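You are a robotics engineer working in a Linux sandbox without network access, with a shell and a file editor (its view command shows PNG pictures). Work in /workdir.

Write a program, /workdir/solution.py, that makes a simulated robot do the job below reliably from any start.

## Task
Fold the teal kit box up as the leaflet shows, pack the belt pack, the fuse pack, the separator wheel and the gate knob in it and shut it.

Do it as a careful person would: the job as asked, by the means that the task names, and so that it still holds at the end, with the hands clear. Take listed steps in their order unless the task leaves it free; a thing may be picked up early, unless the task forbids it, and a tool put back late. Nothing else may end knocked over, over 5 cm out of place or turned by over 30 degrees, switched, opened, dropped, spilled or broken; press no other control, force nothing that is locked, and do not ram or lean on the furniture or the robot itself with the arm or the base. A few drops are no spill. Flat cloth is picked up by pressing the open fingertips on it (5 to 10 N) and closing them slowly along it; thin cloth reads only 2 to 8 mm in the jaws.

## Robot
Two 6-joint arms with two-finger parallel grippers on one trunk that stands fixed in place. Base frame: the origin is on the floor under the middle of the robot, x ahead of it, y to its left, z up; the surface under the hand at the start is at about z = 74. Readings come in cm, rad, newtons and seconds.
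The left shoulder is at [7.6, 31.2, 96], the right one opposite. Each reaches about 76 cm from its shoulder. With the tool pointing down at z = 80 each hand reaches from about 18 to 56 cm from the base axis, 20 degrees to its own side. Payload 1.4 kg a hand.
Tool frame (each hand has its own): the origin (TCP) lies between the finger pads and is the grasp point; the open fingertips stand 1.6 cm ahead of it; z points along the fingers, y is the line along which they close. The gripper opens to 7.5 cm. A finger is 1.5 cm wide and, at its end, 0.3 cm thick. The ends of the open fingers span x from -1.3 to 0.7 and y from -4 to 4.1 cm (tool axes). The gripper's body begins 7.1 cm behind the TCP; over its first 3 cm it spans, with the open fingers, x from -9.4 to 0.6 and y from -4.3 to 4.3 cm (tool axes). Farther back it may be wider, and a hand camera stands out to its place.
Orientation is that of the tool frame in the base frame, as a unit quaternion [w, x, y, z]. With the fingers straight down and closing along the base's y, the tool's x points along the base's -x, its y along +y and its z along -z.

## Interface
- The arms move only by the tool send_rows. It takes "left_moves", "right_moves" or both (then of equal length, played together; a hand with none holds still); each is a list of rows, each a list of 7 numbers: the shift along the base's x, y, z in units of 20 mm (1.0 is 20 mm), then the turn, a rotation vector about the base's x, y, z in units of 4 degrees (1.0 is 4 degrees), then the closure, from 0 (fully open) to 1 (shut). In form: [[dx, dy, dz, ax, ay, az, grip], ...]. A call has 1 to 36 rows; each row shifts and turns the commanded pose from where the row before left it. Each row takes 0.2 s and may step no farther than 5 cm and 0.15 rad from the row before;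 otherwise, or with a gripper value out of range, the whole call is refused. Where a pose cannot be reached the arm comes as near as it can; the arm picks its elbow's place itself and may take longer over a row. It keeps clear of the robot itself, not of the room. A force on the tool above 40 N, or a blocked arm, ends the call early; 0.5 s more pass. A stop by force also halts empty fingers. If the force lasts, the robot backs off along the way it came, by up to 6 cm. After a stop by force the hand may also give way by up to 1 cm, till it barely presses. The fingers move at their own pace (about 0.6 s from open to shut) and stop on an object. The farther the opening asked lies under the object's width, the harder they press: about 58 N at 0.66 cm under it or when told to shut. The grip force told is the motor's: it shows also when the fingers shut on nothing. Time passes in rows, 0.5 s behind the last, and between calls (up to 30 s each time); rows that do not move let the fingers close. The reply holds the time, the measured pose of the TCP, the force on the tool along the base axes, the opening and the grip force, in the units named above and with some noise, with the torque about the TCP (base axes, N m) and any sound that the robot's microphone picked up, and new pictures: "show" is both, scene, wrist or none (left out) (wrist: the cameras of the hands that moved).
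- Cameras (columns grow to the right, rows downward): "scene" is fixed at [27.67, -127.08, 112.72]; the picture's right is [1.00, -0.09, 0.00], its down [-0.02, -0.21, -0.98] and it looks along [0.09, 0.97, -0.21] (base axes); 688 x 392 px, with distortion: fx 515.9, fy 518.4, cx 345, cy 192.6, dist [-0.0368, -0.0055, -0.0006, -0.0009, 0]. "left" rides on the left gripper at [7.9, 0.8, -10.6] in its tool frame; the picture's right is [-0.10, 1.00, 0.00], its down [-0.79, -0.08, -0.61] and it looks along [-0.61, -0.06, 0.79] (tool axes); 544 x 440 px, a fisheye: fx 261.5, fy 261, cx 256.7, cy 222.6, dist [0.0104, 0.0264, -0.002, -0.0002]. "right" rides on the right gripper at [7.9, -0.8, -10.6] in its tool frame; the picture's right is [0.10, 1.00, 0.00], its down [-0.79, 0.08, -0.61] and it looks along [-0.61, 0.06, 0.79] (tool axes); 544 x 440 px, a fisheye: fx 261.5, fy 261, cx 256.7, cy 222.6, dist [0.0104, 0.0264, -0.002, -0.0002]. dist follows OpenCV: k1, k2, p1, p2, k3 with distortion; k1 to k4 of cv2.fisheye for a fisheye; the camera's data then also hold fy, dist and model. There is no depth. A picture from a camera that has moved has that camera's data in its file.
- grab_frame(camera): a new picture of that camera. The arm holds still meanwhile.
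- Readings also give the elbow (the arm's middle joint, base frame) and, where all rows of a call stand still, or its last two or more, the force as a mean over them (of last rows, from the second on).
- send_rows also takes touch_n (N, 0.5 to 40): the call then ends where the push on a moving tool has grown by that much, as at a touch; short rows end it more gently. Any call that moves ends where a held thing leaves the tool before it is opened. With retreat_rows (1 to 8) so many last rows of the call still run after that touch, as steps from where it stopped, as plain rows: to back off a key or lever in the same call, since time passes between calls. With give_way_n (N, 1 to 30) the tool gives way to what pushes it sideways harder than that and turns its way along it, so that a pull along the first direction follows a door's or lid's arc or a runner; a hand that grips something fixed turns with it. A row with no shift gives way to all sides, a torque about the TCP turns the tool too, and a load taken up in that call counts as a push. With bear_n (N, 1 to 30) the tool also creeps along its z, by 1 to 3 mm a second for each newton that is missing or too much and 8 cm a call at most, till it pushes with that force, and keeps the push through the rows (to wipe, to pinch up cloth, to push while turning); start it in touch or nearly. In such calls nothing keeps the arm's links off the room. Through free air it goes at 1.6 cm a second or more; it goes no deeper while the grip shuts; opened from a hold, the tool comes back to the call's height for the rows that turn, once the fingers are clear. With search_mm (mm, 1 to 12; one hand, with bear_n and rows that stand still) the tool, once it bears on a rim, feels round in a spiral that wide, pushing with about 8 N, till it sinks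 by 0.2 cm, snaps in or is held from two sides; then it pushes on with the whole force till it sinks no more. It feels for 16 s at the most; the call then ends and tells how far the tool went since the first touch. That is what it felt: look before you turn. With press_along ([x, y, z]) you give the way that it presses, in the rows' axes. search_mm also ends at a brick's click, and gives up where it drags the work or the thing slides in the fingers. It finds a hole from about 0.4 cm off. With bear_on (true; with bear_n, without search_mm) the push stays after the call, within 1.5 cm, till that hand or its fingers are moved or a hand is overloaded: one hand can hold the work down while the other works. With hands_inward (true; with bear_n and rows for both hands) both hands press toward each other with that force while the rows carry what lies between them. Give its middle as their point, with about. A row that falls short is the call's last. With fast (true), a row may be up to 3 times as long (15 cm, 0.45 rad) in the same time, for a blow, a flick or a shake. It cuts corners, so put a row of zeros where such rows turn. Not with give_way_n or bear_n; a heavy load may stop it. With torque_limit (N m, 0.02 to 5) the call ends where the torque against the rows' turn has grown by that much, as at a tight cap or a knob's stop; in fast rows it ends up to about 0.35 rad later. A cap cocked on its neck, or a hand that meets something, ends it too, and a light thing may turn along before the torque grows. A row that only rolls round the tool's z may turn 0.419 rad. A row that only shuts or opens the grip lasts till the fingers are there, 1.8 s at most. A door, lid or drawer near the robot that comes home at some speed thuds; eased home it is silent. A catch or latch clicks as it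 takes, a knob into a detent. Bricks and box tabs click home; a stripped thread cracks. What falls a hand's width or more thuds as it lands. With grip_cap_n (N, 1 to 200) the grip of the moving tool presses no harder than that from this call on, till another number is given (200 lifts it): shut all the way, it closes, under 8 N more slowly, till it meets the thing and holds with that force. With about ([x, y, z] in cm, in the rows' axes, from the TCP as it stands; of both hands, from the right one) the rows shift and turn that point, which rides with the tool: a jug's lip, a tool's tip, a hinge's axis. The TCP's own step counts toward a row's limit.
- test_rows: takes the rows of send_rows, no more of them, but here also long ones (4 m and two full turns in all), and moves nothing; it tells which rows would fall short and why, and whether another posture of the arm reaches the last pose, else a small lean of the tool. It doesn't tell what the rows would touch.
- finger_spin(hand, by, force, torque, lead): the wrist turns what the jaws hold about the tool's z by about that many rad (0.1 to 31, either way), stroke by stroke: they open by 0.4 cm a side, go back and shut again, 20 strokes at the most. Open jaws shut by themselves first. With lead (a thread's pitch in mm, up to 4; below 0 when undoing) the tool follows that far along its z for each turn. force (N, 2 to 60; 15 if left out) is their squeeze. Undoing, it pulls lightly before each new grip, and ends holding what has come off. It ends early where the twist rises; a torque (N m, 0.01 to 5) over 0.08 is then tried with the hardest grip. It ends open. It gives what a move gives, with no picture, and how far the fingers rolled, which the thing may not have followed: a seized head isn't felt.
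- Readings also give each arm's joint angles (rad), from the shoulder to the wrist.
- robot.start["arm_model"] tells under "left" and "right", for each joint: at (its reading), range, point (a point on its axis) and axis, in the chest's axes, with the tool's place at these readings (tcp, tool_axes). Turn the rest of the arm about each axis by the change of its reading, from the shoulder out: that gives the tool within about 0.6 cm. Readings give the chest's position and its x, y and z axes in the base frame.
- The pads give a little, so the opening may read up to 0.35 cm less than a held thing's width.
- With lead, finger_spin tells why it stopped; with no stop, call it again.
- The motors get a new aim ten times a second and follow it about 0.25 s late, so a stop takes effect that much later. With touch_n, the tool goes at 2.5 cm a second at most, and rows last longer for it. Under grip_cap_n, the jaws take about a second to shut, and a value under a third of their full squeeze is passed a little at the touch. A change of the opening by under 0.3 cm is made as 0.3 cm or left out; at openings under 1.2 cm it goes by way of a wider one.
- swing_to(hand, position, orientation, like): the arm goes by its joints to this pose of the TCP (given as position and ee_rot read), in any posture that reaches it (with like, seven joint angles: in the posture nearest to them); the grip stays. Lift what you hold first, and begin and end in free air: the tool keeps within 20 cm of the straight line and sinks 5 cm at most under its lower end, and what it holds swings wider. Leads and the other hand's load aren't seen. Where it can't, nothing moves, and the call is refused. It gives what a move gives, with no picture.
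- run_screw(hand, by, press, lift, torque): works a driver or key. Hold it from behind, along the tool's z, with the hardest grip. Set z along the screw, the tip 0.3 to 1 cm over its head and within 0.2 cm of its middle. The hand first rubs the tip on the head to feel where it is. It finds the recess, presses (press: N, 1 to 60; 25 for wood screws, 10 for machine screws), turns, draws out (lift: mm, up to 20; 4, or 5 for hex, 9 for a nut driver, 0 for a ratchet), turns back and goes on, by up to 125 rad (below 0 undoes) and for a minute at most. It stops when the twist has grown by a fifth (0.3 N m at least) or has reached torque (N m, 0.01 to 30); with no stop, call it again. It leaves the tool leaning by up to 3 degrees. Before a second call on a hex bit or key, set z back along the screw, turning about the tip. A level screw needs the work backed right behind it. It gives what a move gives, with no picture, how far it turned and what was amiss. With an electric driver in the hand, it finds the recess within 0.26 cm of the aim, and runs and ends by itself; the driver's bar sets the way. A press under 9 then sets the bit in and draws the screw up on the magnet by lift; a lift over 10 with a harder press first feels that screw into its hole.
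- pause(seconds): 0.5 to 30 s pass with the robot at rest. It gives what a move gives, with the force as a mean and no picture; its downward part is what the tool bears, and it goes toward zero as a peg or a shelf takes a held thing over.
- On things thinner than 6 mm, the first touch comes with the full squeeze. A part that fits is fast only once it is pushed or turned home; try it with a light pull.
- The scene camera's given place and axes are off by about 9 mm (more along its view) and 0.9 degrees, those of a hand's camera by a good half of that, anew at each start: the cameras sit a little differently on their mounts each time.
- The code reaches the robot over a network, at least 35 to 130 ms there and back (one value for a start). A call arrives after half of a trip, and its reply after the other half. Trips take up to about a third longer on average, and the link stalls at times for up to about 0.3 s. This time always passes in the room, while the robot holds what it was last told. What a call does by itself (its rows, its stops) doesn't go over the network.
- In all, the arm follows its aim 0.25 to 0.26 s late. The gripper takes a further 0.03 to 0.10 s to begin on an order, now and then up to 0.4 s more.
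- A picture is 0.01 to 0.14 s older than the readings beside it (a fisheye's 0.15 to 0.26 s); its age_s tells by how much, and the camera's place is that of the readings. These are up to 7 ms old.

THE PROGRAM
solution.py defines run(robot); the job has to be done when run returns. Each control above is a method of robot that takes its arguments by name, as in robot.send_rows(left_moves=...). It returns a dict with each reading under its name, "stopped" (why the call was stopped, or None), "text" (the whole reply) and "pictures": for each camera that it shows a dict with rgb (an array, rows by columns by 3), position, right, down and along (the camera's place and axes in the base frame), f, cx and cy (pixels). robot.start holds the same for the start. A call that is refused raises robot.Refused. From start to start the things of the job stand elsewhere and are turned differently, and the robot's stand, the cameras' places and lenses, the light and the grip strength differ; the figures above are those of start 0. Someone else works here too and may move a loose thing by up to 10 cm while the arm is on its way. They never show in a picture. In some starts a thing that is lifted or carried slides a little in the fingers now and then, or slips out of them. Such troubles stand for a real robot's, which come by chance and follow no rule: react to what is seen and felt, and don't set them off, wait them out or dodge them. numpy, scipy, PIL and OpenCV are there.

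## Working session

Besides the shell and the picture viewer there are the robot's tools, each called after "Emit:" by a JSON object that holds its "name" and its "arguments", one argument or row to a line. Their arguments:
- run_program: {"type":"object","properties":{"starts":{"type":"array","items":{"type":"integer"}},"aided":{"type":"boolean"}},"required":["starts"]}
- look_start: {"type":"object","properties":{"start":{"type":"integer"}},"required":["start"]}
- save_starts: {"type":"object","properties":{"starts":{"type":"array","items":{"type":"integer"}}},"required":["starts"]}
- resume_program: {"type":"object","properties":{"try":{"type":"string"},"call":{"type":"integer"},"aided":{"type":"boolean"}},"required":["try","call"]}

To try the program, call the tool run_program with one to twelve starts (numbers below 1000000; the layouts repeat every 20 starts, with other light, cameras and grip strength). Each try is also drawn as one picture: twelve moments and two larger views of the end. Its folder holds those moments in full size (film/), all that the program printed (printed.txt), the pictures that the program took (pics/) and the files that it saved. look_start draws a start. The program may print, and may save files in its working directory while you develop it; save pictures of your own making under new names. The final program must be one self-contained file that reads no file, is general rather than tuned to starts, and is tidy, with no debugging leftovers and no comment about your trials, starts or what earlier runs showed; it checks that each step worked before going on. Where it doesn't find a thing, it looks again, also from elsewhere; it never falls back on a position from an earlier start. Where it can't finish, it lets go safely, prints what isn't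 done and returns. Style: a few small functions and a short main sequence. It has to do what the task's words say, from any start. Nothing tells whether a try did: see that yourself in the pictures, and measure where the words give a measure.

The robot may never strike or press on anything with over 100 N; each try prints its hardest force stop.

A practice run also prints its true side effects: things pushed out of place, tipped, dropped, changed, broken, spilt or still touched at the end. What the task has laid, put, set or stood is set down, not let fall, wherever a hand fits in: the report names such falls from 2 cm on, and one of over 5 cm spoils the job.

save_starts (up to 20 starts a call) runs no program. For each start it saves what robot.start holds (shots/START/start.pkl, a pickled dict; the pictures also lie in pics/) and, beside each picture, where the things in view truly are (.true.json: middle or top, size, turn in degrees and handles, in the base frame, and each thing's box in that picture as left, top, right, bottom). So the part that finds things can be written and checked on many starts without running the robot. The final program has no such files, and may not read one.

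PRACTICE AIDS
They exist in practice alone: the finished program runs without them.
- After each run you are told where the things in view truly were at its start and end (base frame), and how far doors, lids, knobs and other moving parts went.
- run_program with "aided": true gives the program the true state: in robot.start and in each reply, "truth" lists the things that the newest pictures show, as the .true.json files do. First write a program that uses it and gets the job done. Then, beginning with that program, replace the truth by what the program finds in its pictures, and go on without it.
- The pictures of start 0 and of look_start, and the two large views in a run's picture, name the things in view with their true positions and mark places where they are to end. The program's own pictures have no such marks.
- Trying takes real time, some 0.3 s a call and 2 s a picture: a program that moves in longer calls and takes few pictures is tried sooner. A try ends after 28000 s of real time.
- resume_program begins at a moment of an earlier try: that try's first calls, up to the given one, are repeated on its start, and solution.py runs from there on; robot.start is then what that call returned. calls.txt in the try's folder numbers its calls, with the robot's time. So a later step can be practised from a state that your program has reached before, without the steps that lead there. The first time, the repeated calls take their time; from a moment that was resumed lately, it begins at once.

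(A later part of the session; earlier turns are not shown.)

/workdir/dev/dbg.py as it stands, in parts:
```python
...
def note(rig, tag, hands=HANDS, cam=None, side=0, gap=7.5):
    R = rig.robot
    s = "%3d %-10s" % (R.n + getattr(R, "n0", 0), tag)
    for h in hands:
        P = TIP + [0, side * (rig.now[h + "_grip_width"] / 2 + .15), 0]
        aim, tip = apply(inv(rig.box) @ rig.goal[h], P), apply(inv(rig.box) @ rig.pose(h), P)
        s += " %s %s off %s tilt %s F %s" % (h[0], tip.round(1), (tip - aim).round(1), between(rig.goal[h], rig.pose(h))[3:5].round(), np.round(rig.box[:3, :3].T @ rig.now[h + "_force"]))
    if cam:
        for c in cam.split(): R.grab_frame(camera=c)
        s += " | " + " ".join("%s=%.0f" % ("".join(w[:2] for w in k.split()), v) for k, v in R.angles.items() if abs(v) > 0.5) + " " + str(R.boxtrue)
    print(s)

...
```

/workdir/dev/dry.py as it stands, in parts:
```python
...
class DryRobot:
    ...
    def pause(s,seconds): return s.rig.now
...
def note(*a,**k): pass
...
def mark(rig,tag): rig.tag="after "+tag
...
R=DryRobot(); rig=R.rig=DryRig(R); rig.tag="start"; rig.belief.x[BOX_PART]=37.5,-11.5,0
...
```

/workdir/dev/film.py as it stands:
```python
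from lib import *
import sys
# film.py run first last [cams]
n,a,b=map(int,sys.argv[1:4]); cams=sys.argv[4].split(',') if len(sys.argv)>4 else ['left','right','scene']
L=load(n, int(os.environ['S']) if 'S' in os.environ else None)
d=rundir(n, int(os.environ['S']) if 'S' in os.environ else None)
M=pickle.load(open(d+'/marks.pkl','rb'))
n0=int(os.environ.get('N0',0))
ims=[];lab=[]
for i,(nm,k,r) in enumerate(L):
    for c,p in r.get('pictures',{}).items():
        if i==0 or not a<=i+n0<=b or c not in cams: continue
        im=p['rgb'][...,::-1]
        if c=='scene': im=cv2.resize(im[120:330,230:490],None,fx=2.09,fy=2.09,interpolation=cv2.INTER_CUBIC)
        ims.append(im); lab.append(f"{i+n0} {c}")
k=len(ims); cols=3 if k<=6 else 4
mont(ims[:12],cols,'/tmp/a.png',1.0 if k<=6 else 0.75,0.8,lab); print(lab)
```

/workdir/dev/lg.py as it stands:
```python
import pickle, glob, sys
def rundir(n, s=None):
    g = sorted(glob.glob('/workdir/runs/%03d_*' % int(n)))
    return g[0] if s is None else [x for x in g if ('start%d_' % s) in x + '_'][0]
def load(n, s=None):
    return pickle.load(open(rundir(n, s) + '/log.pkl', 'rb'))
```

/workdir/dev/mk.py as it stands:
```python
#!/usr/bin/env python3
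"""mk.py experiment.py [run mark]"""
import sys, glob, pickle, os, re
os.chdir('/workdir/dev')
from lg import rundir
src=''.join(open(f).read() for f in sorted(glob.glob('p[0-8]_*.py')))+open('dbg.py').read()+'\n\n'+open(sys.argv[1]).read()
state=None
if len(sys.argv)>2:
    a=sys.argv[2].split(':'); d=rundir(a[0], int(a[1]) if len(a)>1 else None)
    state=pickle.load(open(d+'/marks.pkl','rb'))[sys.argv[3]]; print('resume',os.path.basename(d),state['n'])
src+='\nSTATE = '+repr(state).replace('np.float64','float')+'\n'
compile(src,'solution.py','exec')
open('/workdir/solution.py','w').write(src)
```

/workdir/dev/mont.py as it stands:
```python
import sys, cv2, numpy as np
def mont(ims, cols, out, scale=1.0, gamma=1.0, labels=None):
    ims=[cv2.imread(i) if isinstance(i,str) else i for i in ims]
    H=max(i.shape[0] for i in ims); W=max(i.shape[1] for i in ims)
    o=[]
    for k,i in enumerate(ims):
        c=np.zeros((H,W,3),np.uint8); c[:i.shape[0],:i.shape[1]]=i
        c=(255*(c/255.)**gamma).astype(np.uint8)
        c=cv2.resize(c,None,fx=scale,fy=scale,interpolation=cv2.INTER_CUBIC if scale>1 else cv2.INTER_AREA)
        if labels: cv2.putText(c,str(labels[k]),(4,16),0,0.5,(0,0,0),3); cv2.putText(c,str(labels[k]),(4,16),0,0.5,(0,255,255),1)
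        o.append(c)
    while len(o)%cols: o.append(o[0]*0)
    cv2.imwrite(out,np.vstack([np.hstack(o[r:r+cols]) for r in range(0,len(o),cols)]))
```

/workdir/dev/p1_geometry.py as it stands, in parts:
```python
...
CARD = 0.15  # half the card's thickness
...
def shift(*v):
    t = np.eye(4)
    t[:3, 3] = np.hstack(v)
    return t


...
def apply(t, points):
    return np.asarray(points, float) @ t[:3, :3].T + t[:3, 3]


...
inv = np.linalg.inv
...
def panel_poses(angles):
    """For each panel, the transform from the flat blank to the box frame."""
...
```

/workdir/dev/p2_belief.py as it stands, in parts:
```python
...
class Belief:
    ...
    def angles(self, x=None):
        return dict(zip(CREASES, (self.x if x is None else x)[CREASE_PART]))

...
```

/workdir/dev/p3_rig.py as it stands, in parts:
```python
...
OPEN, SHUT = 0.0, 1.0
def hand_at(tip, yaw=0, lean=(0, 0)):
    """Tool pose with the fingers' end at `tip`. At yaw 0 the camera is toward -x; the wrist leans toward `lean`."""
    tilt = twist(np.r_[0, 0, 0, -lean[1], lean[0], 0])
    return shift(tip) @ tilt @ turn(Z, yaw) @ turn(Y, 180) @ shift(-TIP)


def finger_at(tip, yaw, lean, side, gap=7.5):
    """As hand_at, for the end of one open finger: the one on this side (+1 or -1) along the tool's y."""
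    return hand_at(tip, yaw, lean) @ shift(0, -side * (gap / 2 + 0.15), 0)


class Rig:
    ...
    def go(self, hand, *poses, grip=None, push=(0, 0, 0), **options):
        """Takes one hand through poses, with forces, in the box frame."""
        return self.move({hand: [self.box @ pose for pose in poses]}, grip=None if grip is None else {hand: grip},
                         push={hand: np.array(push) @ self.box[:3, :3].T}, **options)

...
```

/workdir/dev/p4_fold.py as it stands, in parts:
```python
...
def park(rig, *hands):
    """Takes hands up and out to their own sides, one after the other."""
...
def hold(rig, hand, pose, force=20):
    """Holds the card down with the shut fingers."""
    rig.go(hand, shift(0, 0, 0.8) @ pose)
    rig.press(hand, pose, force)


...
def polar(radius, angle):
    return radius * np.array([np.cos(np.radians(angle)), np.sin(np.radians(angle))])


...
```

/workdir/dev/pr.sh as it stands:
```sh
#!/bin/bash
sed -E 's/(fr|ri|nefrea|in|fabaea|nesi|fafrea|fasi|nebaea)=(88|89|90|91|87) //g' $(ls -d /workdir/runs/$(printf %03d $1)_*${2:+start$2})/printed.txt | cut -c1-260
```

View /tmp/a.png

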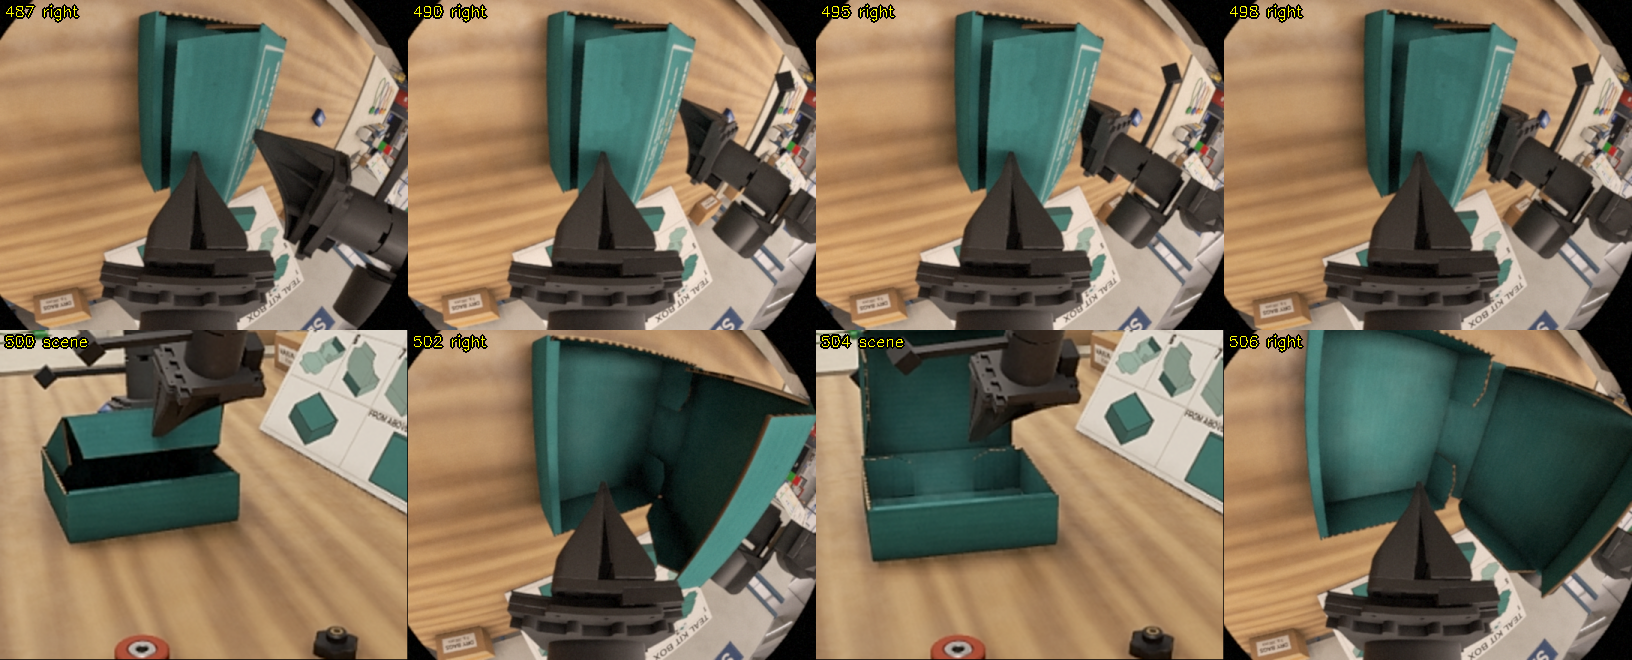

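```bash
cd /workdir/dev; cat > e36.py <<'EOF'
def on_lid(back, lid, d, off=0):
    return apply(panel_poses({"back": back, "lid": lid})["lid"], (0, 13.66 + d, off))

def behind(back, lid, out=0):
    a = max(back + lid, 72)
    v, z = on_lid(back, lid, 15.3)[1:] - polar(np.interp(back, (17, 74), (3, 8)), a) + polar(0.4, a - 90) + (out, 0)
    return hand_at((0, v, z), 0, (-5, np.interp(back + lid, (70, 180), (30, 24))))

def straddle(lid, s, gap, lean=25, up=0, back=0):
    tip = on_lid(90, lid, 15.3 - s, -0.2) + back * Y
    return finger_at(tip, 0, (0, -lean), 1, gap) @ shift(0, 0, -up), 1 - gap / 7.5

def play(rig, way, **k):
    poses, grips = zip(*way)
    return rig.go("right", *poses, grip=grips, **k)

def tuck(rig):
    rig.go("right", shift(0, -3, 1.5) @ inv(rig.box) @ rig.goal["right"], hand_at((0, -15, 10), 0, (0, -25)), speed=6)
    rig.go("left", behind(90, 55), behind(90, 64), speed=3, push=-1 * Z)
    note(rig, "down", ["left"], cam="right left")
    rig.go("right", hand_at((0, -15, 16), 0, (0, -25)), straddle(62, 3, 7.5, up=5)[0], grip=OPEN, speed=6)
    play(rig, [straddle(66, 3, 7.5)], speed=3)
    note(rig, "touch", ["right"], cam="right left scene", side=1)
    corner = hand_at((0, 10.0, -CARD), 0, (0, 12))
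    rig.go("left", shift(0, 2, 2.5) @ behind(90, 64), shift(0, 2, 10) @ corner, shift(0, 0.7, 2) @ corner, speed=6)
    hold(rig, "left", corner, 12)
    note(rig, "corner", cam="right left"); mark(rig, "corner")
    back = rig.tip("left")[1] - 9.3
    play(rig, [straddle(66, 3.5, 6, back=back / 2), straddle(66, 4.4, 4.5, back=back)], speed=2, push=Y)
    note(rig, "in", cam="right left scene", side=1)
    play(rig, [straddle(72, 4.4, 4.5, back=back)], speed=2, push=Y)
    note(rig, "in", cam="right left scene", side=1)
    play(rig, [straddle(80, 4.3, 4.5, back=back)], speed=2, push=Y - Z)
    note(rig, "tucked", cam="right left scene", side=1); mark(rig, "tucked")
    play(rig, [straddle(80, 3.5, 7.5, 15, back=back)], speed=2, push=-Z)
    note(rig, "let go", cam="right left", side=1)
    play(rig, [straddle(90, 3.5, 7.5, 15, back=back)], speed=2, push=-3 * Z)
    note(rig, "pressed", cam="right left", side=1)
    play(rig, [straddle(90, 3.5, 7.5, 15, 6, back=back)], speed=2)
    note(rig, "free r", cam="right left")
    rig.go("left", shift(0, 0, 0.5) @ corner, shift(0, 3, 2) @ corner, speed=3)
    note(rig, "free", cam="right left scene")
    park(rig, "left", "right")
    rig.now = rig.robot.pause(seconds=20)
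    note(rig, "later", cam="right left"); mark(rig, "shut")

def main(rig):
    rig.go("left", behind(17, 0, 5), behind(17, 0), speed=5)
    for part in [(26, 0), (38, 2), (50, 5), (62, 9), (74, 16)], [(83, 27), (88, 40), (90, 48)]:
        rig.go("left", *[behind(*p) for p in part], speed=4, push=-1.5 * Y)
        note(rig, "up %d %d" % part[-1], ["left"], cam="right scene")
    mark(rig, "over")
    tuck(rig)
EOF
./dry.py e36.py 48 ajar | grep -v " off " | grep -v " | "; ./mk.py e36.py 48 ajar
```

```text
calls 20
resume 048_start7 473
```

Emit:
{"name": "resume_program", "arguments": {
  "try": "048_start7",
  "call": 473,
  "aided": true
}}

```text
start 7: the program ran to its end; ended at 1004 s after 54 calls; force stops 0; side effects: kit box back is still touched; kit box lid is still touched; kit box flap is still touched; kit box left side is still touched; picture: runs/050_start7/film.png
truly, at the start (base frame, cm): teal kit box middle [33.8, -2.8, 74.1], turned 13.0 degrees; belt pack middle [61.7, 39.8, 74.9], turned -46.0 degrees; teal kit box inside top [33.7, -2.6, 74.3], turned 13.0 degrees; fuse pack middle [41.7, 32.3, 74.8], turned -117.0 degrees; separator wheel middle [29.7, -37.4, 74.9], turned 55.0 degrees; gate knob middle [45.6, -39.8, 75.0], turned 88.0 degrees; teal kit box back wall middle [31.3, 7.9, 74.1], turned to -0.0 degrees (shut 90.0, open 0.0); teal kit box lid middle [29.0, 18.0, 74.1], turned to 0.0 degrees (shut 90.0, open 0.0); teal kit box front wall middle [36.2, -13.4, 74.1], turned to -0.0 degrees (shut 90.0, open 0.0); teal kit box wall top middle [36.9, -16.4, 74.1], turned to -0.0 degrees (shut 90.0, open 0.0); teal kit box left front ear middle [24.1, -16.0, 74.1], turned to -0.0 degrees (shut 90.0, open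 0.0); teal kit box right lid wing middle [39.9, 20.9, 74.1], turned to 0.0 degrees (shut 90.0, open 0.0); teal kit box inner wall middle [37.6, -19.4, 74.1], turned to -0.0 degrees (shut 90.0, open 0.0); teal kit box right back ear middle [43.4, 10.5, 74.1], turned to 0.0 degrees (shut 90.0, open 0.0); teal kit box left lid wing middle [17.9, 15.8, 74.1], turned to 0.0 degrees (shut 90.0, open 0.0); teal kit box left side middle [21.7, -5.6, 74.1], turned to 0.0 degrees (shut 90.0, open 0.0)
truly, at the end (base frame, cm): teal kit box middle [28.5, -19.9, 74.6], turned 47.0 degrees; belt pack middle [61.7, 39.8, 74.9], turned -46.0 degrees; teal kit box inside top [28.4, -19.8, 74.7], turned 47.0 degrees; fuse pack middle [41.7, 32.3, 74.8], turned -117.0 degrees; separator wheel middle [29.7, -37.4, 74.9], turned 55.0 degrees; gate knob middle [45.6, -39.8, 75.0], turned 88.0 degrees; teal kit box lid flap middle [33.0, -24.8, 86.2], turned to 71.6 degrees (shut 90.0, open 0.0); teal kit box wall top middle [34.1, -25.4, 80.1], turned to 89.6 degrees (shut 90.0, open 0.0); teal kit box lid middle [26.9, -19.0, 83.9], turned to 62.4 degrees (shut 90.0, open 0.0); teal kit box inner wall middle [33.9, -25.1, 77.4], turned to 89.7 degrees (shut 90.0, open 0.0); teal kit box front wall middle [34.4, -25.6, 77.4], turned to 89.5 degrees (shut 90.0, open 0.0); teal kit box right lid wing middle [33.9, -13.5, 82.7], turned to 102.2 degrees (shut 90.0, open 0.0); teal kit box left lid wing middle [21.9, -26.5, 81.8], turned to 94.5 degrees (shut 90.0, open 0.0); teal kit box left front ear middle [29.6, -30.3, 77.1], turned to 89.6 degrees (shut 90.0, open 0.0); teal kit box right side middle [35.0, -12.9, 77.8], turned to 89.2 degrees (shut 90.0, open 0.0); teal kit box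 left side middle [21.9, -27.1, 76.9], turned to 89.2 degrees (shut 90.0, open 0.0)
truly, parts that move: teal kit box back wall turns from 90 (shut) to 0 (open) degrees: -0 at the start, -0.1 to 90.5 on the way, 87.7 at the end; teal kit box lid turns from 90 (shut) to 0 (open) degrees: 0 at the start, -0.8 to 75 on the way, 62.4 at the end; teal kit box front wall turns from 90 (shut) to 0 (open) degrees: -0 at the start, -0 to 90.5 on the way, 89.5 at the end; teal kit box wall top turns from 90 (shut) to 0 (open) degrees: -0 at the start, -0 to 89.6 on the way, 89.6 at the end; teal kit box left front ear turns from 90 (shut) to 0 (open) degrees: -0 at the start, -0 to 90.4 on the way, 89.6 at the end; teal kit box right lid wing turns from 90 (shut) to 0 (open) degrees: 0 at the start, 0 to 102.7 on the way, 102.2 at the end; teal kit box inner wall turns from 90 (shut) to 0 (open) degrees: -0 at the start, -0 to 90 on the way, 89.7 at the end; teal kit box right back ear turns from 90 (shut) to 0 (open) degrees: 0 at the start, 0 to 90 on the way, 89.4 at the end
95
496 in         l [-0.2 10.6 -0.6] off [-0.2  0.4 -0.2] tilt [ 1. -0.] F [ 2.  0. 11.] r [-0.1  2.2 12.8] off [-0.1  2.6  2.6] tilt [9. 1.] F [-1. -2. 11.] | ba=84 li=65 fr=90 ri=89 nefrea=90 fawi=102 in=90 fabaea=89 newi=95 nesi=89 fl=118 fafrea=90 fasi=89 nebaea=89 ([37.0, -5.5, 76.0], 2.0, 13)
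500 in         l [-0.2 10.6 -0.6] off [-0.2  0.4 -0.2] tilt [ 1. -0.] F [ 2.  1. 12.] r [-0.   2.  11.9] off [-0.   2.7  2.8] tilt [9. 1.] F [ 0. -2. 14.] | ba=85 li=68 fr=90 ri=89 nefrea=90 fawi=102 in=90 fabaea=89 newi=95 nesi=89 fl=120 fafrea=90 fasi=89 nebaea=89 ([37.0, -5.4, 76.1], 2.0, 14)
   ! 504 ['stopped in row 4 (right hand): the held thing left the tool; the commanded pose is now the measured one']
506 tucked     l [-0.2 10.6 -0.6] off [-0.2  0.5 -0.2] tilt [1. 0.] F [-3.  2. 12.] r [ 0.1 -0.6  8.2] off [0.1 0.7 0.6] tilt [2. 1.] F [0. 1. 3.] | ba=90 li=75 fr=90 ri=89 nefrea=90 fawi=102 in=90 fabaea=90 newi=94 nesi=89 fl=128 fafrea=90 fasi=89 nebaea=90 ([37.0, -4.6, 74.1], 1.0, 0)
MARK tucked 509
510 let go     l [-0.2 10.6 -0.6] off [-0.2  0.5 -0.2] tilt [1. 0.] F [-3.  2. 14.] r [ 0.2 -0.8  8.5] off [0.2 1.4 0.8] tilt [4. 0.] F [-1.  2.  5.] | ba=90 li=72 fr=90 ri=90 nefrea=90 fawi=102 in=90 fabaea=90 newi=94 nesi=89 fl=93 fafrea=90 fasi=89 nebaea=90 ([37.1, -5.3, 74.1], 1.0, 0)
513 pressed    l [-0.2 10.6 -0.6] off [-0.2  0.5 -0.2] tilt [1. 0.] F [-2.  2. 12.] r [-0.1 -0.8  7.8] off [-0.1  1.6  2.1] tilt [5. 1.] F [ 2. -1. 29.] | ba=90 li=72 fr=90 ri=90 nefrea=90 fawi=102 in=90 fabaea=90 newi=94 nesi=89 fl=94 fafrea=90 fasi=89 nebaea=90 ([37.1, -5.3, 74.1], 1.0, 0)
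516 free r     l [-0.2 10.5 -0.5] off [-0.2  0.5 -0.2] tilt [1. 0.] F [-1.  1. 13.] r [ 0.2 -7.5 10.3] off [ 0.2  0.2 -0.1] tilt [0. 0.] F [ 0.  1. -2.] | ba=87 li=62 fr=90 ri=90 nefrea=90 fawi=102 in=90 fabaea=90 newi=94 nesi=89 fl=75 fafrea=90 fasi=89 nebaea=89 ([37.2, -8.4, 74.1], 1.0, 0)
519 free       l [ 0.2 13.1  1.5] off [ 0.2  0.1 -0.4] tilt [ 1. -0.] F [ 5. -3. -2.] r [ 0.1 -7.5 10.4] off [ 0.1  0.2 -0.1] tilt [0. 0.] F [-0.  1. -2.] | ba=87 li=62 fr=90 ri=90 nefrea=90 fawi=102 in=90 fabaea=89 newi=94 nesi=89 fl=75 fafrea=90 fasi=89 nebaea=89 ([37.1, -8.4, 74.1], 1.0, 0)
525 later      l [-2.9 31.7  9.7] off [ 0.   0.1 -0.2] tilt [ 0. -0.] F [ 1.  0. -0.] r [ -5.9 -17.6  10.5] off [-1.3  2.9  0.6] tilt [7. 5.] F [4. 5. 8.] | ba=88 li=62 fr=90 ri=90 nefrea=90 fawi=102 in=90 fabaea=89 newi=94 nesi=89 fl=72 fafrea=90 fasi=89 nebaea=89 ([28.5, -19.9, 74.6], 47.0, 3)
MARK shut 527
```

```bash
cd /workdir/dev; ./pr.sh 50 | head -8; N0=473 python3 film.py 50 484 512 right,scene
```

```text
475 up 74 16   l [-0.4  9.8 12.9] off [-0.4 -0.3  0.3] tilt [-2.  0.] F [-4.  4.  0.] | ba=66 li=28 fawi=102 newi=96 fl=67 ([36.9, -5.7, 74.1], 2.0, 0)
478 up 90 48   l [-0.5  2.9 11. ] off [-0.5 -0.2  0.3] tilt [-2.  0.] F [-6.  5.  3.] | ba=90 li=42 fawi=102 newi=96 fl=67 ([36.9, -5.7, 74.1], 2.0, 0)
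MARK over 480
482 down       l [-0.3  1.7  9.3] off [-0.3 -0.1  0.2] tilt [-1.  0.] F [-4.  3.  2.] | ba=90 li=55 fawi=102 newi=96 fl=67 ([37.0, -6.1, 74.1], 2.0, 0)
486 touch      r [-0.1 -2.7 11. ] off [-0.1  0.3  0.3] tilt [ 0. -0.] F [-0. -0.  3.] | ba=90 li=63 fawi=102 newi=96 fl=67 ([37.0, -6.0, 74.1], 2.0, 0)
493 corner     l [-0.1 10.6 -0.5] off [-0.1  0.6 -0.2] tilt [ 1. -0.] F [-3.  2. 13.] r [-0.  -6.2  9.3] off [-0.   0.3  0.2] tilt [ 0. -0.] F [ 0. -1.  2.] | ba=90 li=63 fawi=102 newi=96 fl=67 ([37.0, -6.0, 74.1], 2.0, 0)
MARK corner 495
496 in         l [-0.2 10.6 -0.6] off [-0.2  0.4 -0.2] tilt [ 1. -0.] F [ 2.  0. 11.] r [-0.1  2.2 12.8] off [-0.1  2.6  2.6] tilt [9. 1.] F [-1. -2. 11.] | ba=84 li=65 fawi=102 newi=95 fl=118 ([37.0, -5.5, 76.0], 2.0, 13)
['487 right', '489 scene', '494 right', '497 right', '499 scene', '501 right', '503 scene', '507 right', '509 scene', '511 right']
```

View /tmp/a.png

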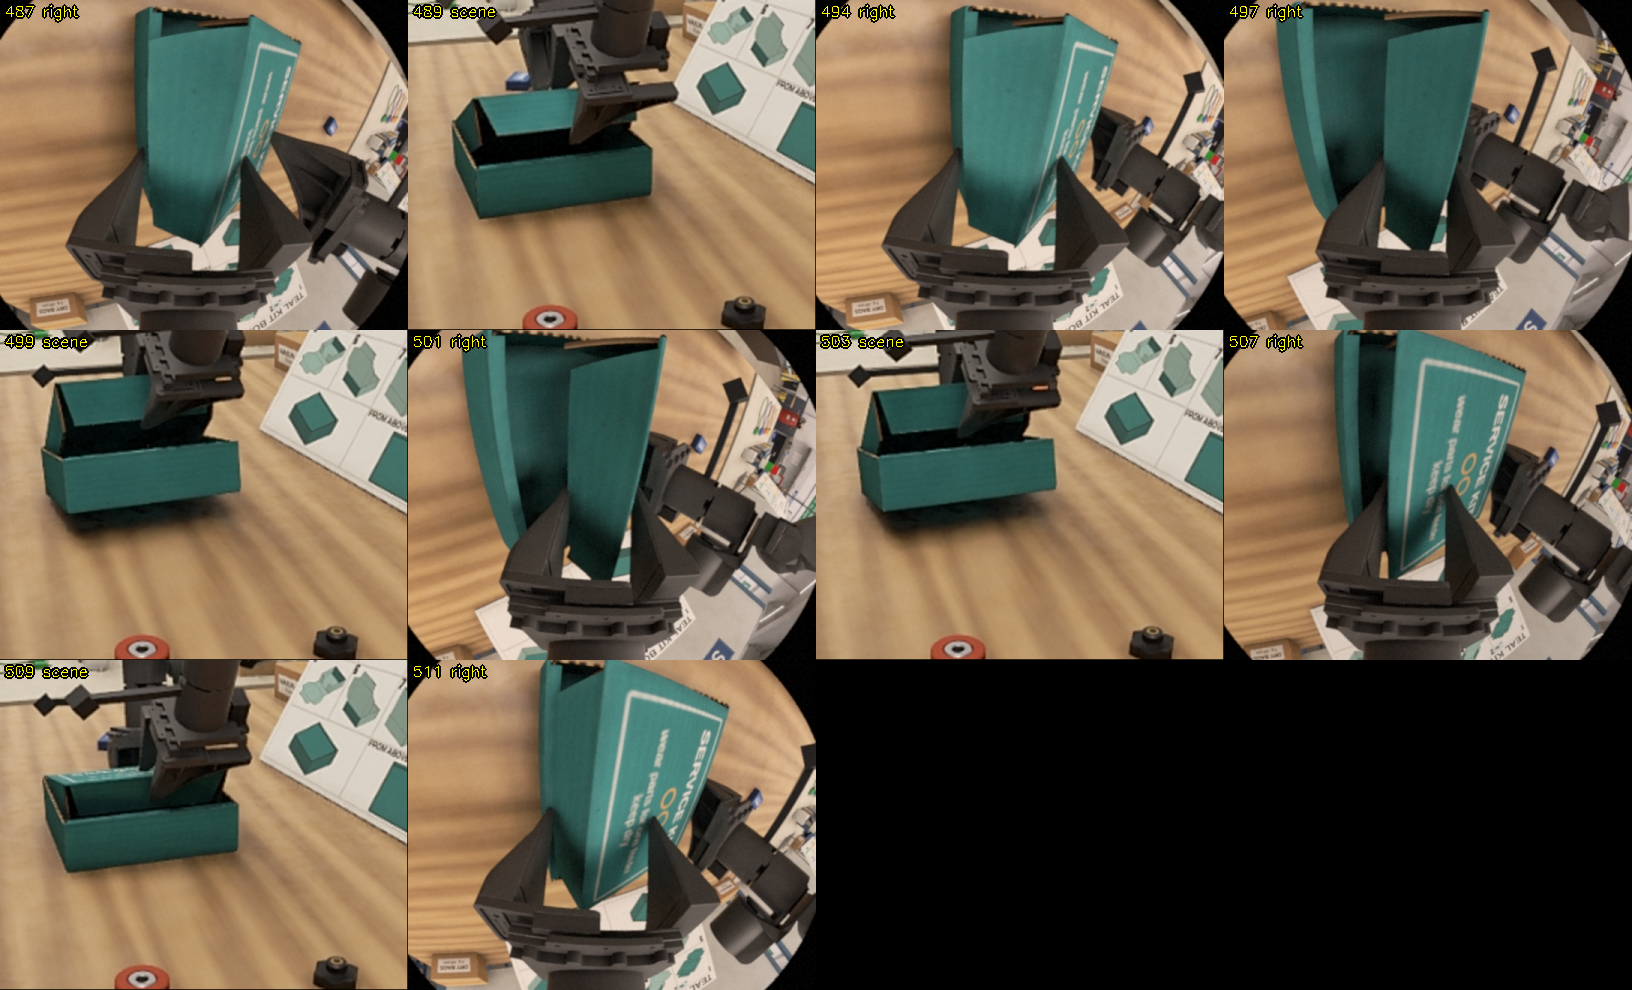

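```bash
cd /workdir/dev; cat > t16.py <<'EOF'
from lib import *
import sys
n,n0,a,b=map(int,sys.argv[1:5])
L=load(n)
for i,(nm,k,r) in enumerate(L):
    if a<=i+n0<=b and 'right_position' in r and nm!='grab_frame':
        print(i+n0,nm,r['time_s'],{kk:np.round(r[kk],2).tolist() for kk in r if kk.startswith('right_') and kk not in('right_ee_rot','right_elbow')})
        if 'right_moves' in k: print(np.round(k['right_moves'],2))
EOF
python3 t16.py 50 473 493 504
```

```text
493 send_rows 954.8 {'right_position': [37.89, -11.99, 84.67], 'right_force': [0.2, -1.3, 2.1], 'right_ft_torque': [0.05, 0.04, 0.04], 'right_grip_width': 7.49, 'right_finger_force': 0.3, 'right_joint angles': [0.3, 0.52, 0.0, 1.78, 0.72, 1.15, 0.3]}
496 send_rows 957.8 {'right_position': [37.64, -5.81, 86.72], 'right_force': [-1.3, -2.5, 11.2], 'right_ft_torque': [0.9, 0.13, 0.09], 'right_grip_width': 4.64, 'right_finger_force': 13.4, 'right_joint angles': [0.39, 0.53, 0.0, 1.73, 0.66, 1.02, 0.43]}
[[-0.    0.21  0.03  0.05 -0.   -0.    0.2 ]
 [-0.    0.21  0.03  0.05 -0.   -0.    0.2 ]
 [-0.    0.21  0.03  0.05 -0.   -0.    0.2 ]
 [-0.    0.21  0.03  0.05 -0.   -0.    0.2 ]
 [-0.    0.21  0.03  0.05 -0.   -0.    0.2 ]
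 [-0.01  0.18 -0.    0.   -0.   -0.    0.4 ]
 [-0.01  0.18 -0.    0.   -0.   -0.    0.4 ]
 [-0.01  0.18 -0.    0.   -0.   -0.    0.4 ]
 [-0.01  0.18 -0.    0.   -0.   -0.    0.4 ]
 [-0.01  0.18 -0.    0.   -0.   -0.    0.4 ]
 [-0.01  0.18 -0.    0.   -0.   -0.    0.4 ]]
500 send_rows 959.3 {'right_position': [37.65, -6.08, 85.83], 'right_force': [0.3, -2.0, 14.2], 'right_ft_torque': [0.95, 0.0, 0.01], 'right_grip_width': 4.7, 'right_finger_force': 16.4, 'right_joint angles': [0.38, 0.54, 0.0, 1.76, 0.63, 1.01, 0.43]}
[[ 0.   -0.07 -0.18 -0.    0.    0.    0.4 ]
 [ 0.   -0.07 -0.18 -0.    0.    0.    0.4 ]
 [ 0.   -0.07 -0.18 -0.   -0.    0.    0.4 ]]
504 send_rows 961.4 {'right_position': [37.87, -8.11, 83.06], 'right_force': [-1.1, -1.0, 1.8], 'right_ft_torque': [0.02, -0.05, 0.01], 'right_grip_width': 4.45, 'right_finger_force': 2.5, 'right_joint angles': [0.37, 0.58, 0.0, 1.78, 0.62, 1.12, 0.41]}
[[ 0.01 -0.06 -0.16 -0.02 -0.01  0.    0.4 ]
 [ 0.01 -0.06 -0.16 -0.02 -0.01  0.    0.4 ]
 [ 0.01 -0.06 -0.16 -0.02 -0.01  0.    0.4 ]
 [ 0.01 -0.06 -0.16 -0.02 -0.01  0.    0.4 ]
 [ 0.01 -0.06 -0.16 -0.02 -0.01  0.    0.4 ]]
```

```bash
cd /workdir/dev; python3 - <<'EOF'
s=open('e36.py').read()
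a=s.index('def straddle'); b=s.index('def main')
new='''def jaws(upper, lower, up=0):
    v, z = upper - lower
    gap = min(np.hypot(v, z) - 0.3, 7.5)
    return finger_at((0, *upper), 0, (0, -np.degrees(np.arctan2(z, v))), 1, gap) @ shift(0, 0, -up), 1 - gap / 7.5

def corner(lid, flap, s, d, back=0):
    poses = panel_poses({"back": 90, "lid": lid, "flap": flap})
    return apply(poses["lid"], (0, 28.96 - s, -0.25))[1:] + (back, 0), apply(poses["flap"], (0, 28.96 + d, -0.3))[1:] + (back, 0)

def play(rig, way, **k):
    poses, grips = zip(*way)
    return rig.go("right", *poses, grip=grips, **k)

def tuck(rig):
    f = rig.belief.angles()["flap"]
    rig.go("right", shift(0, -3, 1.5) @ inv(rig.box) @ rig.goal["right"], hand_at((0, -15, 10), 0, (0, -25)), speed=6)
    rig.go("left", behind(90, 55), behind(90, 66), speed=3, push=-1 * Z)
    note(rig, "down", ["left"], cam="right left")
    first = corner(65, f + 8, 2.6, 2.3, -0.5)
    rig.go("right", hand_at((0, -14, 16), 0, (0, -25)), jaws(*first, up=4)[0], grip=jaws(*first)[1], speed=6)
    play(rig, [jaws(*first)], speed=3)
    note(rig, "touch", ["right"], cam="right left scene", side=1)
    stop = hand_at((0, 9.6, -CARD), 0, (0, 12))
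    rig.go("left", shift(0, 2, 2.5) @ behind(90, 64), shift(0, 2, 10) @ stop, shift(0, 0.7, 2) @ stop, speed=6)
    hold(rig, "left", stop, 12)
    note(rig, "corner", cam="right left"); mark(rig, "corner")
    back = rig.tip("left")[1] - 9.3
    play(rig, [jaws(*corner(67, 115, 3.3, 2.4, back))], speed=2)
    note(rig, "in", cam="right left scene", side=1)
    play(rig, [jaws(*corner(74, 115, 3.3, 2.4, back))], speed=2, push=-Z)
    note(rig, "in", cam="right left scene", side=1)
    upper, lower = corner(81, 108, 3.3, 2.3, back)
    play(rig, [jaws(upper, lower)], speed=2, push=-Z)
    note(rig, "tucked", cam="right left scene", side=1); mark(rig, "tucked")
    play(rig, [jaws(upper, np.array([v + back, 6.4])) for v in (-7.4, -8.4, -9.6, -10.8)], speed=2, push=-Z)
    note(rig, "let go", cam="right left", side=1)
    home = np.array([-3.8 + back, 5.6]), np.array([-11.4 + back, 4])
    play(rig, [jaws(*home)], speed=2, push=-3 * Z)
    note(rig, "pressed", cam="right left", side=1)
    play(rig, [jaws(*home, 7)], speed=2)
    note(rig, "free r", cam="right left"); mark(rig, "free")
    rig.go("left", shift(0, 0, 0.5) @ stop, shift(0, 3, 2) @ stop, shift(0, 3, 12) @ stop, speed=3)
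    note(rig, "free", cam="right left scene")
    rig.now = rig.robot.pause(seconds=20)
    note(rig, "later", cam="right left scene"); mark(rig, "shut")

def main(rig):
    tuck(rig)
'''
open('e37.py','w').write(s[:a]+new)
EOF
./dry.py e37.py 50 over | grep -v " off " | grep -v " | "; ./mk.py e37.py 50 over
```

```text
calls 15
resume 050_start7 480
```

Emit:
{"name": "resume_program", "arguments": {
  "try": "050_start7",
  "call": 480,
  "aided": true
}}

```text
start 7: the program ran to its end; ended at 998 s after 44 calls; force stops 0; side effects: kit box lid is still touched; picture: runs/051_start7/film.png
truly, at the start (base frame, cm): teal kit box middle [33.8, -2.8, 74.1], turned 13.0 degrees; belt pack middle [61.7, 39.8, 74.9], turned -46.0 degrees; teal kit box inside top [33.7, -2.6, 74.3], turned 13.0 degrees; fuse pack middle [41.7, 32.3, 74.8], turned -117.0 degrees; separator wheel middle [29.7, -37.4, 74.9], turned 55.0 degrees; gate knob middle [45.6, -39.8, 75.0], turned 88.0 degrees; teal kit box back wall middle [31.3, 7.9, 74.1], turned to -0.0 degrees (shut 90.0, open 0.0); teal kit box lid middle [29.0, 18.0, 74.1], turned to 0.0 degrees (shut 90.0, open 0.0); teal kit box front wall middle [36.2, -13.4, 74.1], turned to -0.0 degrees (shut 90.0, open 0.0); teal kit box wall top middle [36.9, -16.4, 74.1], turned to -0.0 degrees (shut 90.0, open 0.0); teal kit box left front ear middle [24.1, -16.0, 74.1], turned to -0.0 degrees (shut 90.0, open 0.0); teal kit box right lid wing middle [39.9, 20.9, 74.1], turned to 0.0 degrees (shut 90.0, open 0.0); teal kit box inner wall middle [37.6, -19.4, 74.1], turned to -0.0 degrees (shut 90.0, open 0.0); teal kit box right back ear middle [43.4, 10.5, 74.1], turned to 0.0 degrees (shut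 90.0, open 0.0); teal kit box left lid wing middle [17.9, 15.8, 74.1], turned to 0.0 degrees (shut 90.0, open 0.0); teal kit box left side middle [21.7, -5.6, 74.1], turned to 0.0 degrees (shut 90.0, open 0.0)
truly, at the end (base frame, cm): teal kit box middle [37.3, -6.0, 74.1], turned 2.0 degrees; belt pack middle [61.7, 39.8, 74.9], turned -46.0 degrees; fuse pack middle [41.7, 32.3, 74.8], turned -117.0 degrees; separator wheel middle [29.7, -37.4, 74.9], turned 55.0 degrees; gate knob middle [45.6, -39.8, 75.0], turned 88.0 degrees; teal kit box lid flap middle [37.6, -12.8, 86.0], turned to 55.0 degrees (shut 90.0, open 0.0); teal kit box wall top middle [37.6, -13.8, 79.6], turned to 90.8 degrees (shut 90.0, open 0.0); teal kit box lid middle [37.3, -4.0, 83.3], turned to 66.5 degrees (shut 90.0, open 0.0); teal kit box front wall middle [37.6, -14.2, 76.9], turned to 89.5 degrees (shut 90.0, open 0.0); teal kit box back wall middle [37.1, 2.4, 76.9], turned to 84.5 degrees (shut 90.0, open 0.0); teal kit box left front ear middle [30.9, -14.1, 76.9], turned to 89.6 degrees (shut 90.0, open 0.0); teal kit box right lid wing middle [46.1, -5.0, 81.7], turned to 102.4 degrees (shut 90.0, open 0.0); teal kit box left lid wing middle [28.3, -5.6, 81.7], turned to 95.7 degrees (shut 90.0, open 0.0); teal kit box right back ear middle [43.8, 2.1, 76.9], turned to 89.2 degrees (shut 90.0, open 0.0); teal kit box left back ear middle [30.3, 1.6, 76.9], turned to 89.2 degrees (shut 90.0, open 0.0); teal kit box right side middle [47.0, -5.7, 76.9], turned to 89.3 degrees (shut 90.0, open 0.0)
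truly, parts that move: teal kit box back wall turns from 90 (shut) to 0 (open) degrees: -0 at the start, -0 to 90.5 on the way, 84.5 at the end; teal kit box lid turns from 90 (shut) to 0 (open) degrees: 0 at the start, -0.8 to 85.8 on the way, 66.5 at the end; teal kit box front wall turns from 90 (shut) to 0 (open) degrees: -0 at the start, -0 to 90.5 on the way, 89.5 at the end; teal kit box wall top turns from 90 (shut) to 0 (open) degrees: -0 at the start, -0 to 90.9 on the way, 90.8 at the end; teal kit box left front ear turns from 90 (shut) to 0 (open) degrees: -0 at the start, -0 to 90.1 on the way, 89.6 at the end; teal kit box right lid wing turns from 90 (shut) to 0 (open) degrees: 0 at the start, 0 to 102.6 on the way, 102.4 at the end; teal kit box inner wall turns from 90 (shut) to 0 (open) degrees: -0 at the start, -0 to 90 on the way, 90 at the end; teal kit box right back ear turns from 90 (shut) to 0 (open) degrees: 0 at the start, 0 to 90 on the way, 89.2 at the end
 nesi=89 fl=68 fafrea=90 fasi=89 nebaea=90 ([37.0, -5.6, 74.1], 2.0, 0)
MARK corner 495
496 in         l [-0.2 10.3 -0.6] off [-0.2  0.5 -0.2] tilt [ 1. -0.] F [ 2. -0. 14.] r [-0.1 -2.7 10.1] off [-0.1 -0.7 -0.3] tilt [-3.  0.] F [ 4. -1.  2.] | ba=90 li=71 fr=90 ri=89 nefrea=90 fawi=102 in=90 fabaea=90 newi=96 nesi=89 fl=89 fafrea=90 fasi=89 nebaea=90 ([37.0, -4.4, 74.1], 2.0, 0)
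500 in         l [-0.2 10.3 -0.6] off [-0.2  0.5 -0.2] tilt [ 1. -0.] F [ 1. -0. 13.] r [-0.2 -2.8  9.7] off [-0.2 -0.4  0.6] tilt [-2.  1.] F [ 3. -7. 16.] | ba=90 li=72 fr=90 ri=89 nefrea=90 fawi=102 in=90 fabaea=90 newi=96 nesi=89 fl=91 fafrea=90 fasi=89 nebaea=90 ([37.0, -4.4, 74.1], 2.0, 0)
504 tucked     l [-0.2 10.2 -0.6] off [-0.2  0.5 -0.2] tilt [ 1. -0.] F [ 0.  2. 12.] r [-0.6 -3.   9.1] off [-0.6 -0.2  1.5] tilt [0. 3.] F [  1. -14.  30.] | ba=90 li=72 fr=90 ri=90 nefrea=90 fawi=102 in=90 fabaea=90 newi=96 nesi=89 fl=91 fafrea=90 fasi=89 nebaea=90 ([37.0, -4.4, 74.1], 2.0, 0)
MARK tucked 507
508 let go     l [-0.3 10.2 -0.6] off [-0.3  0.5 -0.2] tilt [ 0. -1.] F [ 0.  3. 14.] r [ 0.2 -2.2  7.9] off [0.2 0.6 0.3] tilt [ 1. -1.] F [-5. -1.  1.] | ba=90 li=78 fr=90 ri=91 nefrea=90 fawi=102 in=90 fabaea=90 newi=96 nesi=89 fl=68 fafrea=90 fasi=89 nebaea=90 ([37.3, -5.0, 74.1], 2.0, 0)
511 pressed    l [-0.2 10.2 -0.6] off [-0.2  0.5 -0.2] tilt [ 0. -1.] F [ 0.  2. 13.] r [ 0.1 -2.3  6.3] off [0.1 0.6 0.7] tilt [ 1. -0.] F [ 3.  1. 11.] | ba=90 li=86 fr=90 ri=91 nefrea=90 fawi=102 in=90 fabaea=90 newi=96 nesi=89 fl=40 fafrea=90 fasi=89 nebaea=90 ([37.3, -5.0, 74.1], 2.0, 0)
514 free r     l [-0.3 10.1 -0.6] off [-0.3  0.5 -0.2] tilt [ 0. -1.] F [ 1.  1. 13.] r [ 0.3 -7.7 11.5] off [ 0.3  0.5 -0.1] tilt [ 0. -1.] F [-0.  1. -2.] | ba=85 li=67 fr=90 ri=91 nefrea=90 fawi=102 in=90 fabaea=90 newi=96 nesi=89 fl=55 fafrea=90 fasi=89 nebaea=89 ([37.3, -6.0, 74.1], 2.0, 0)
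MARK free 516
517 free       l [-0.1 12.6 11.5] off [-0.1 -0.  -0.3] tilt [-0. -0.] F [-1. -1. -2.] r [ 0.2 -7.7 11.6] off [ 0.2  0.5 -0.1] tilt [ 0. -1.] F [ 1.  1. -1.] | ba=85 li=67 fr=90 ri=91 nefrea=90 fawi=102 in=90 fabaea=89 newi=96 nesi=89 fl=55 fafrea=90 fasi=89 nebaea=89 ([37.3, -6.0, 74.1], 2.0, 0)
521 later      l [-0.  12.5 11.7] off [-0.  -0.1 -0.2] tilt [-0. -0.] F [ 1. -1. -1.] r [ 0.3 -7.7 11.7] off [0.3 0.5 0. ] tilt [ 0. -1.] F [ 1.  1. -1.] | ba=84 li=66 fr=90 ri=91 nefrea=90 fawi=102 in=90 fabaea=89 newi=96 nesi=89 fl=55 fafrea=90 fasi=89 nebaea=89 ([37.3, -6.0, 74.1], 2.0, 0)
MARK shut 524
```

```bash
cd /workdir/dev; ./pr.sh 51 | head -4;  python3 t16.py 51 480 486 504 | grep send_rows; N0=480 python3 film.py 51 484 503 right,scene
```

```text
482 down       l [-0.3  1.6  9.1] off [-0.3 -0.   0.2] tilt [-1.  0.] F [-4.  3.  2.] | ba=90 li=57 fawi=102 newi=96 fl=67 ([37.0, -6.0, 74.1], 2.0, 0)
486 touch      r [-0.2 -3.7 11.4] off [-0.2  0.1  0.4] tilt [0. 0.] F [-0.  0.  3.] | ba=90 li=64 fawi=102 newi=96 fl=68 ([37.0, -5.6, 74.1], 2.0, 0)
493 corner     l [-0.2 10.1 -0.6] off [-0.2  0.5 -0.2] tilt [ 1. -0.] F [ 2. -1. 14.] r [-0.1 -5.7 11. ] off [-0.1  0.1  0.3] tilt [ 0. -0.] F [-1. -1.  3.] | ba=90 li=64 fawi=102 newi=96 fl=68 ([37.0, -5.6, 74.1], 2.0, 0)
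MARK corner 495
486 send_rows 946.8 {'right_position': [37.66, -11.15, 86.72], 'right_force': [-0.4, 0.2, 2.7], 'right_ft_torque': [0.04, 0.07, 0.01], 'right_grip_width': 3.9, 'right_finger_force': 0.2, 'right_joint angles': [0.42, 0.54, 0.0, 1.61, 0.94, 1.42, 0.4]}
490 send_rows 951.2 {'right_position': [37.71, -11.12, 86.64], 'right_force': [-1.0, -0.5, 2.3], 'right_ft_torque': [0.02, 0.06, 0.07], 'right_grip_width': 3.9, 'right_finger_force': 0.1, 'right_joint angles': [0.42, 0.54, 0.0, 1.61, 0.94, 1.42, 0.4]}
491 send_rows 952.0 {'right_position': [37.71, -11.11, 86.64], 'right_force': [-1.2, -0.5, 2.8], 'right_ft_torque': [0.01, 0.03, 0.07], 'right_grip_width': 3.9, 'right_finger_force': 0.1, 'right_joint angles': [0.42, 0.54, 0.0, 1.61, 0.94, 1.42, 0.4]}
492 send_rows 953.4 {'right_position': [37.72, -11.11, 86.63], 'right_force': [-0.9, -0.9, 2.8], 'right_ft_torque': [0.02, 0.06, 0.04], 'right_grip_width': 3.9, 'right_finger_force': 0.1, 'right_joint angles': [0.42, 0.54, 0.0, 1.61, 0.94, 1.42, 0.4]}
493 send_rows 954.6 {'right_position': [37.73, -11.11, 86.62], 'right_force': [-1.4, -1.2, 2.6], 'right_ft_torque': [0.02, 0.04, 0.02], 'right_grip_width': 3.9, 'right_finger_force': 0.1, 'right_joint angles': [0.42, 0.54, 0.0, 1.61, 0.94, 1.42, 0.4]}
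496 send_rows 956.8 {'right_position': [37.67, -10.02, 85.06], 'right_force': [3.6, -0.5, 1.6], 'right_ft_torque': [-0.16, 0.01, -0.06], 'right_grip_width': 3.33, 'right_finger_force': 1.0, 'right_joint angles': [0.38, 0.53, 0.0, 1.72, 0.78, 1.26, 0.4]}
500 send_rows 958.7 {'right_position': [37.58, -10.3, 84.2], 'right_force': [3.3, -7.1, 16.5], 'right_ft_torque': [-0.34, 0.05, -0.01], 'right_grip_width': 3.36, 'right_finger_force': 3.4, 'right_joint angles': [0.32, 0.53, 0.0, 1.8, 0.68, 1.12, 0.36]}
504 send_rows 960.6 {'right_position': [37.24, -10.6, 83.38], 'right_force': [1.1, -13.6, 30.1], 'right_ft_torque': [-0.56, 0.02, 0.13], 'right_grip_width': 3.39, 'right_finger_force': 5.1, 'right_joint angles': [0.28, 0.56, 0.0, 1.83, 0.63, 1.02, 0.34]}
['487 right', '489 scene', '494 right', '497 right', '499 scene', '501 right', '503 scene']
```

View /tmp/a.png

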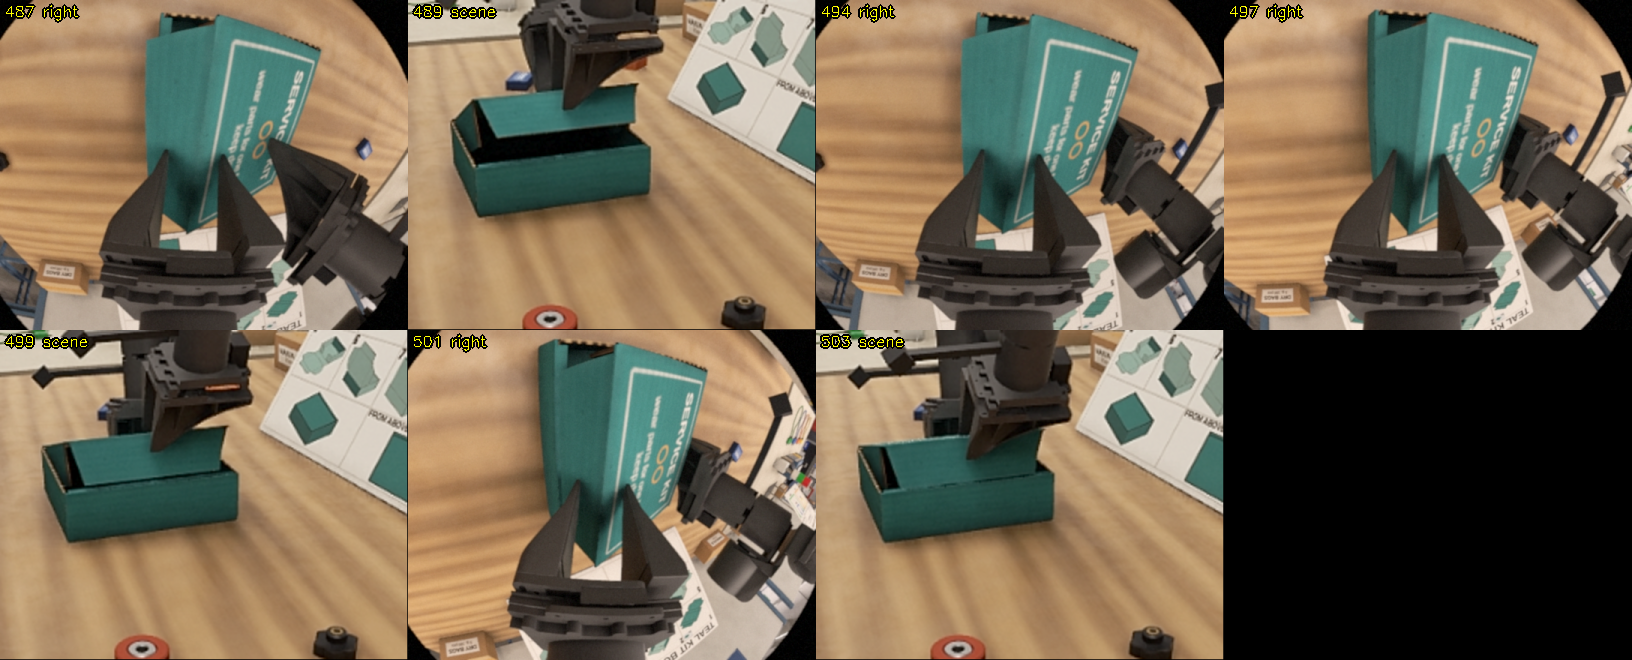

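```bash
cd /workdir/dev; python3 - <<'EOF'
s=open('e37.py').read()
a=s.index('def tuck'); b=s.index('def main')
new='''def tuck(rig):
    stop = hand_at((0, 9.6, -CARD), 0, (0, 12))
    back = rig.tip("left")[1] - 9.1
    upper, lower = corner(64, 116, 3.5, 2.7, back)
    for push in 2, 3, 4, 5:
        play(rig, [jaws(upper, lower)], speed=2, push=push * Y)
        note(rig, "in", cam="right left scene", side=1)
        if rig.tip("right", 1)[1] > upper[0] - 0.3:
            break
    play(rig, [jaws(*corner(74, 114, 3.5, 2.5, back))], speed=2, push=push * Y - Z)
    note(rig, "in", cam="right left scene", side=1)
    upper, lower = corner(81, 106, 3.3, 2.3, back)
    play(rig, [jaws(upper, lower)], speed=2, push=(push - 1) * Y - Z)
    note(rig, "tucked", cam="right left scene", side=1); mark(rig, "tucked")
    play(rig, [jaws(upper, np.array([v + back, 6.4])) for v in (-7.4, -8.4, -9.6, -10.8)], speed=2, push=-Z)
    note(rig, "let go", cam="right left", side=1)
    home = np.array([-3.8 + back, 5.6]), np.array([-11.4 + back, 4])
    play(rig, [jaws(*home)], speed=2, push=-3 * Z)
    note(rig, "pressed", cam="right left", side=1)
    play(rig, [jaws(*home, 7)], speed=2)
    note(rig, "free r", cam="right left"); mark(rig, "free")
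    rig.go("left", shift(0, 0, 0.5) @ stop, shift(0, 3, 2) @ stop, shift(0, 3, 12) @ stop, speed=3)
    note(rig, "free", cam="right left scene")
    rig.now = rig.robot.pause(seconds=20)
    note(rig, "later", cam="right left scene"); mark(rig, "shut")

def main(rig):
    tuck(rig)
'''
open('e38.py','w').write(s[:a]+new)
EOF
./dry.py e38.py 51 corner | grep -v " off " | grep -v " | "; ./mk.py e38.py 51 corner; cat >> /tmp/x <<'EOF'
EOF
python3 - <<'EOF'
s=open('/workdir/dev/dbg.py').read()
s=s.replace('''for k, v in R.angles.items() if abs(v) > 0.5) + " "''','''for k, v in R.angles.items() if abs(v) > 0.5 and (k in ("lid", "flap", "back", "inner") or abs(v - 89.5) > 2)) + " "''')
open('/workdir/dev/dbg.py','w').write(s)
EOF
./mk.py e38.py 51 corner
```

```text
calls 7
resume 051_start7 495
resume 051_start7 495
```

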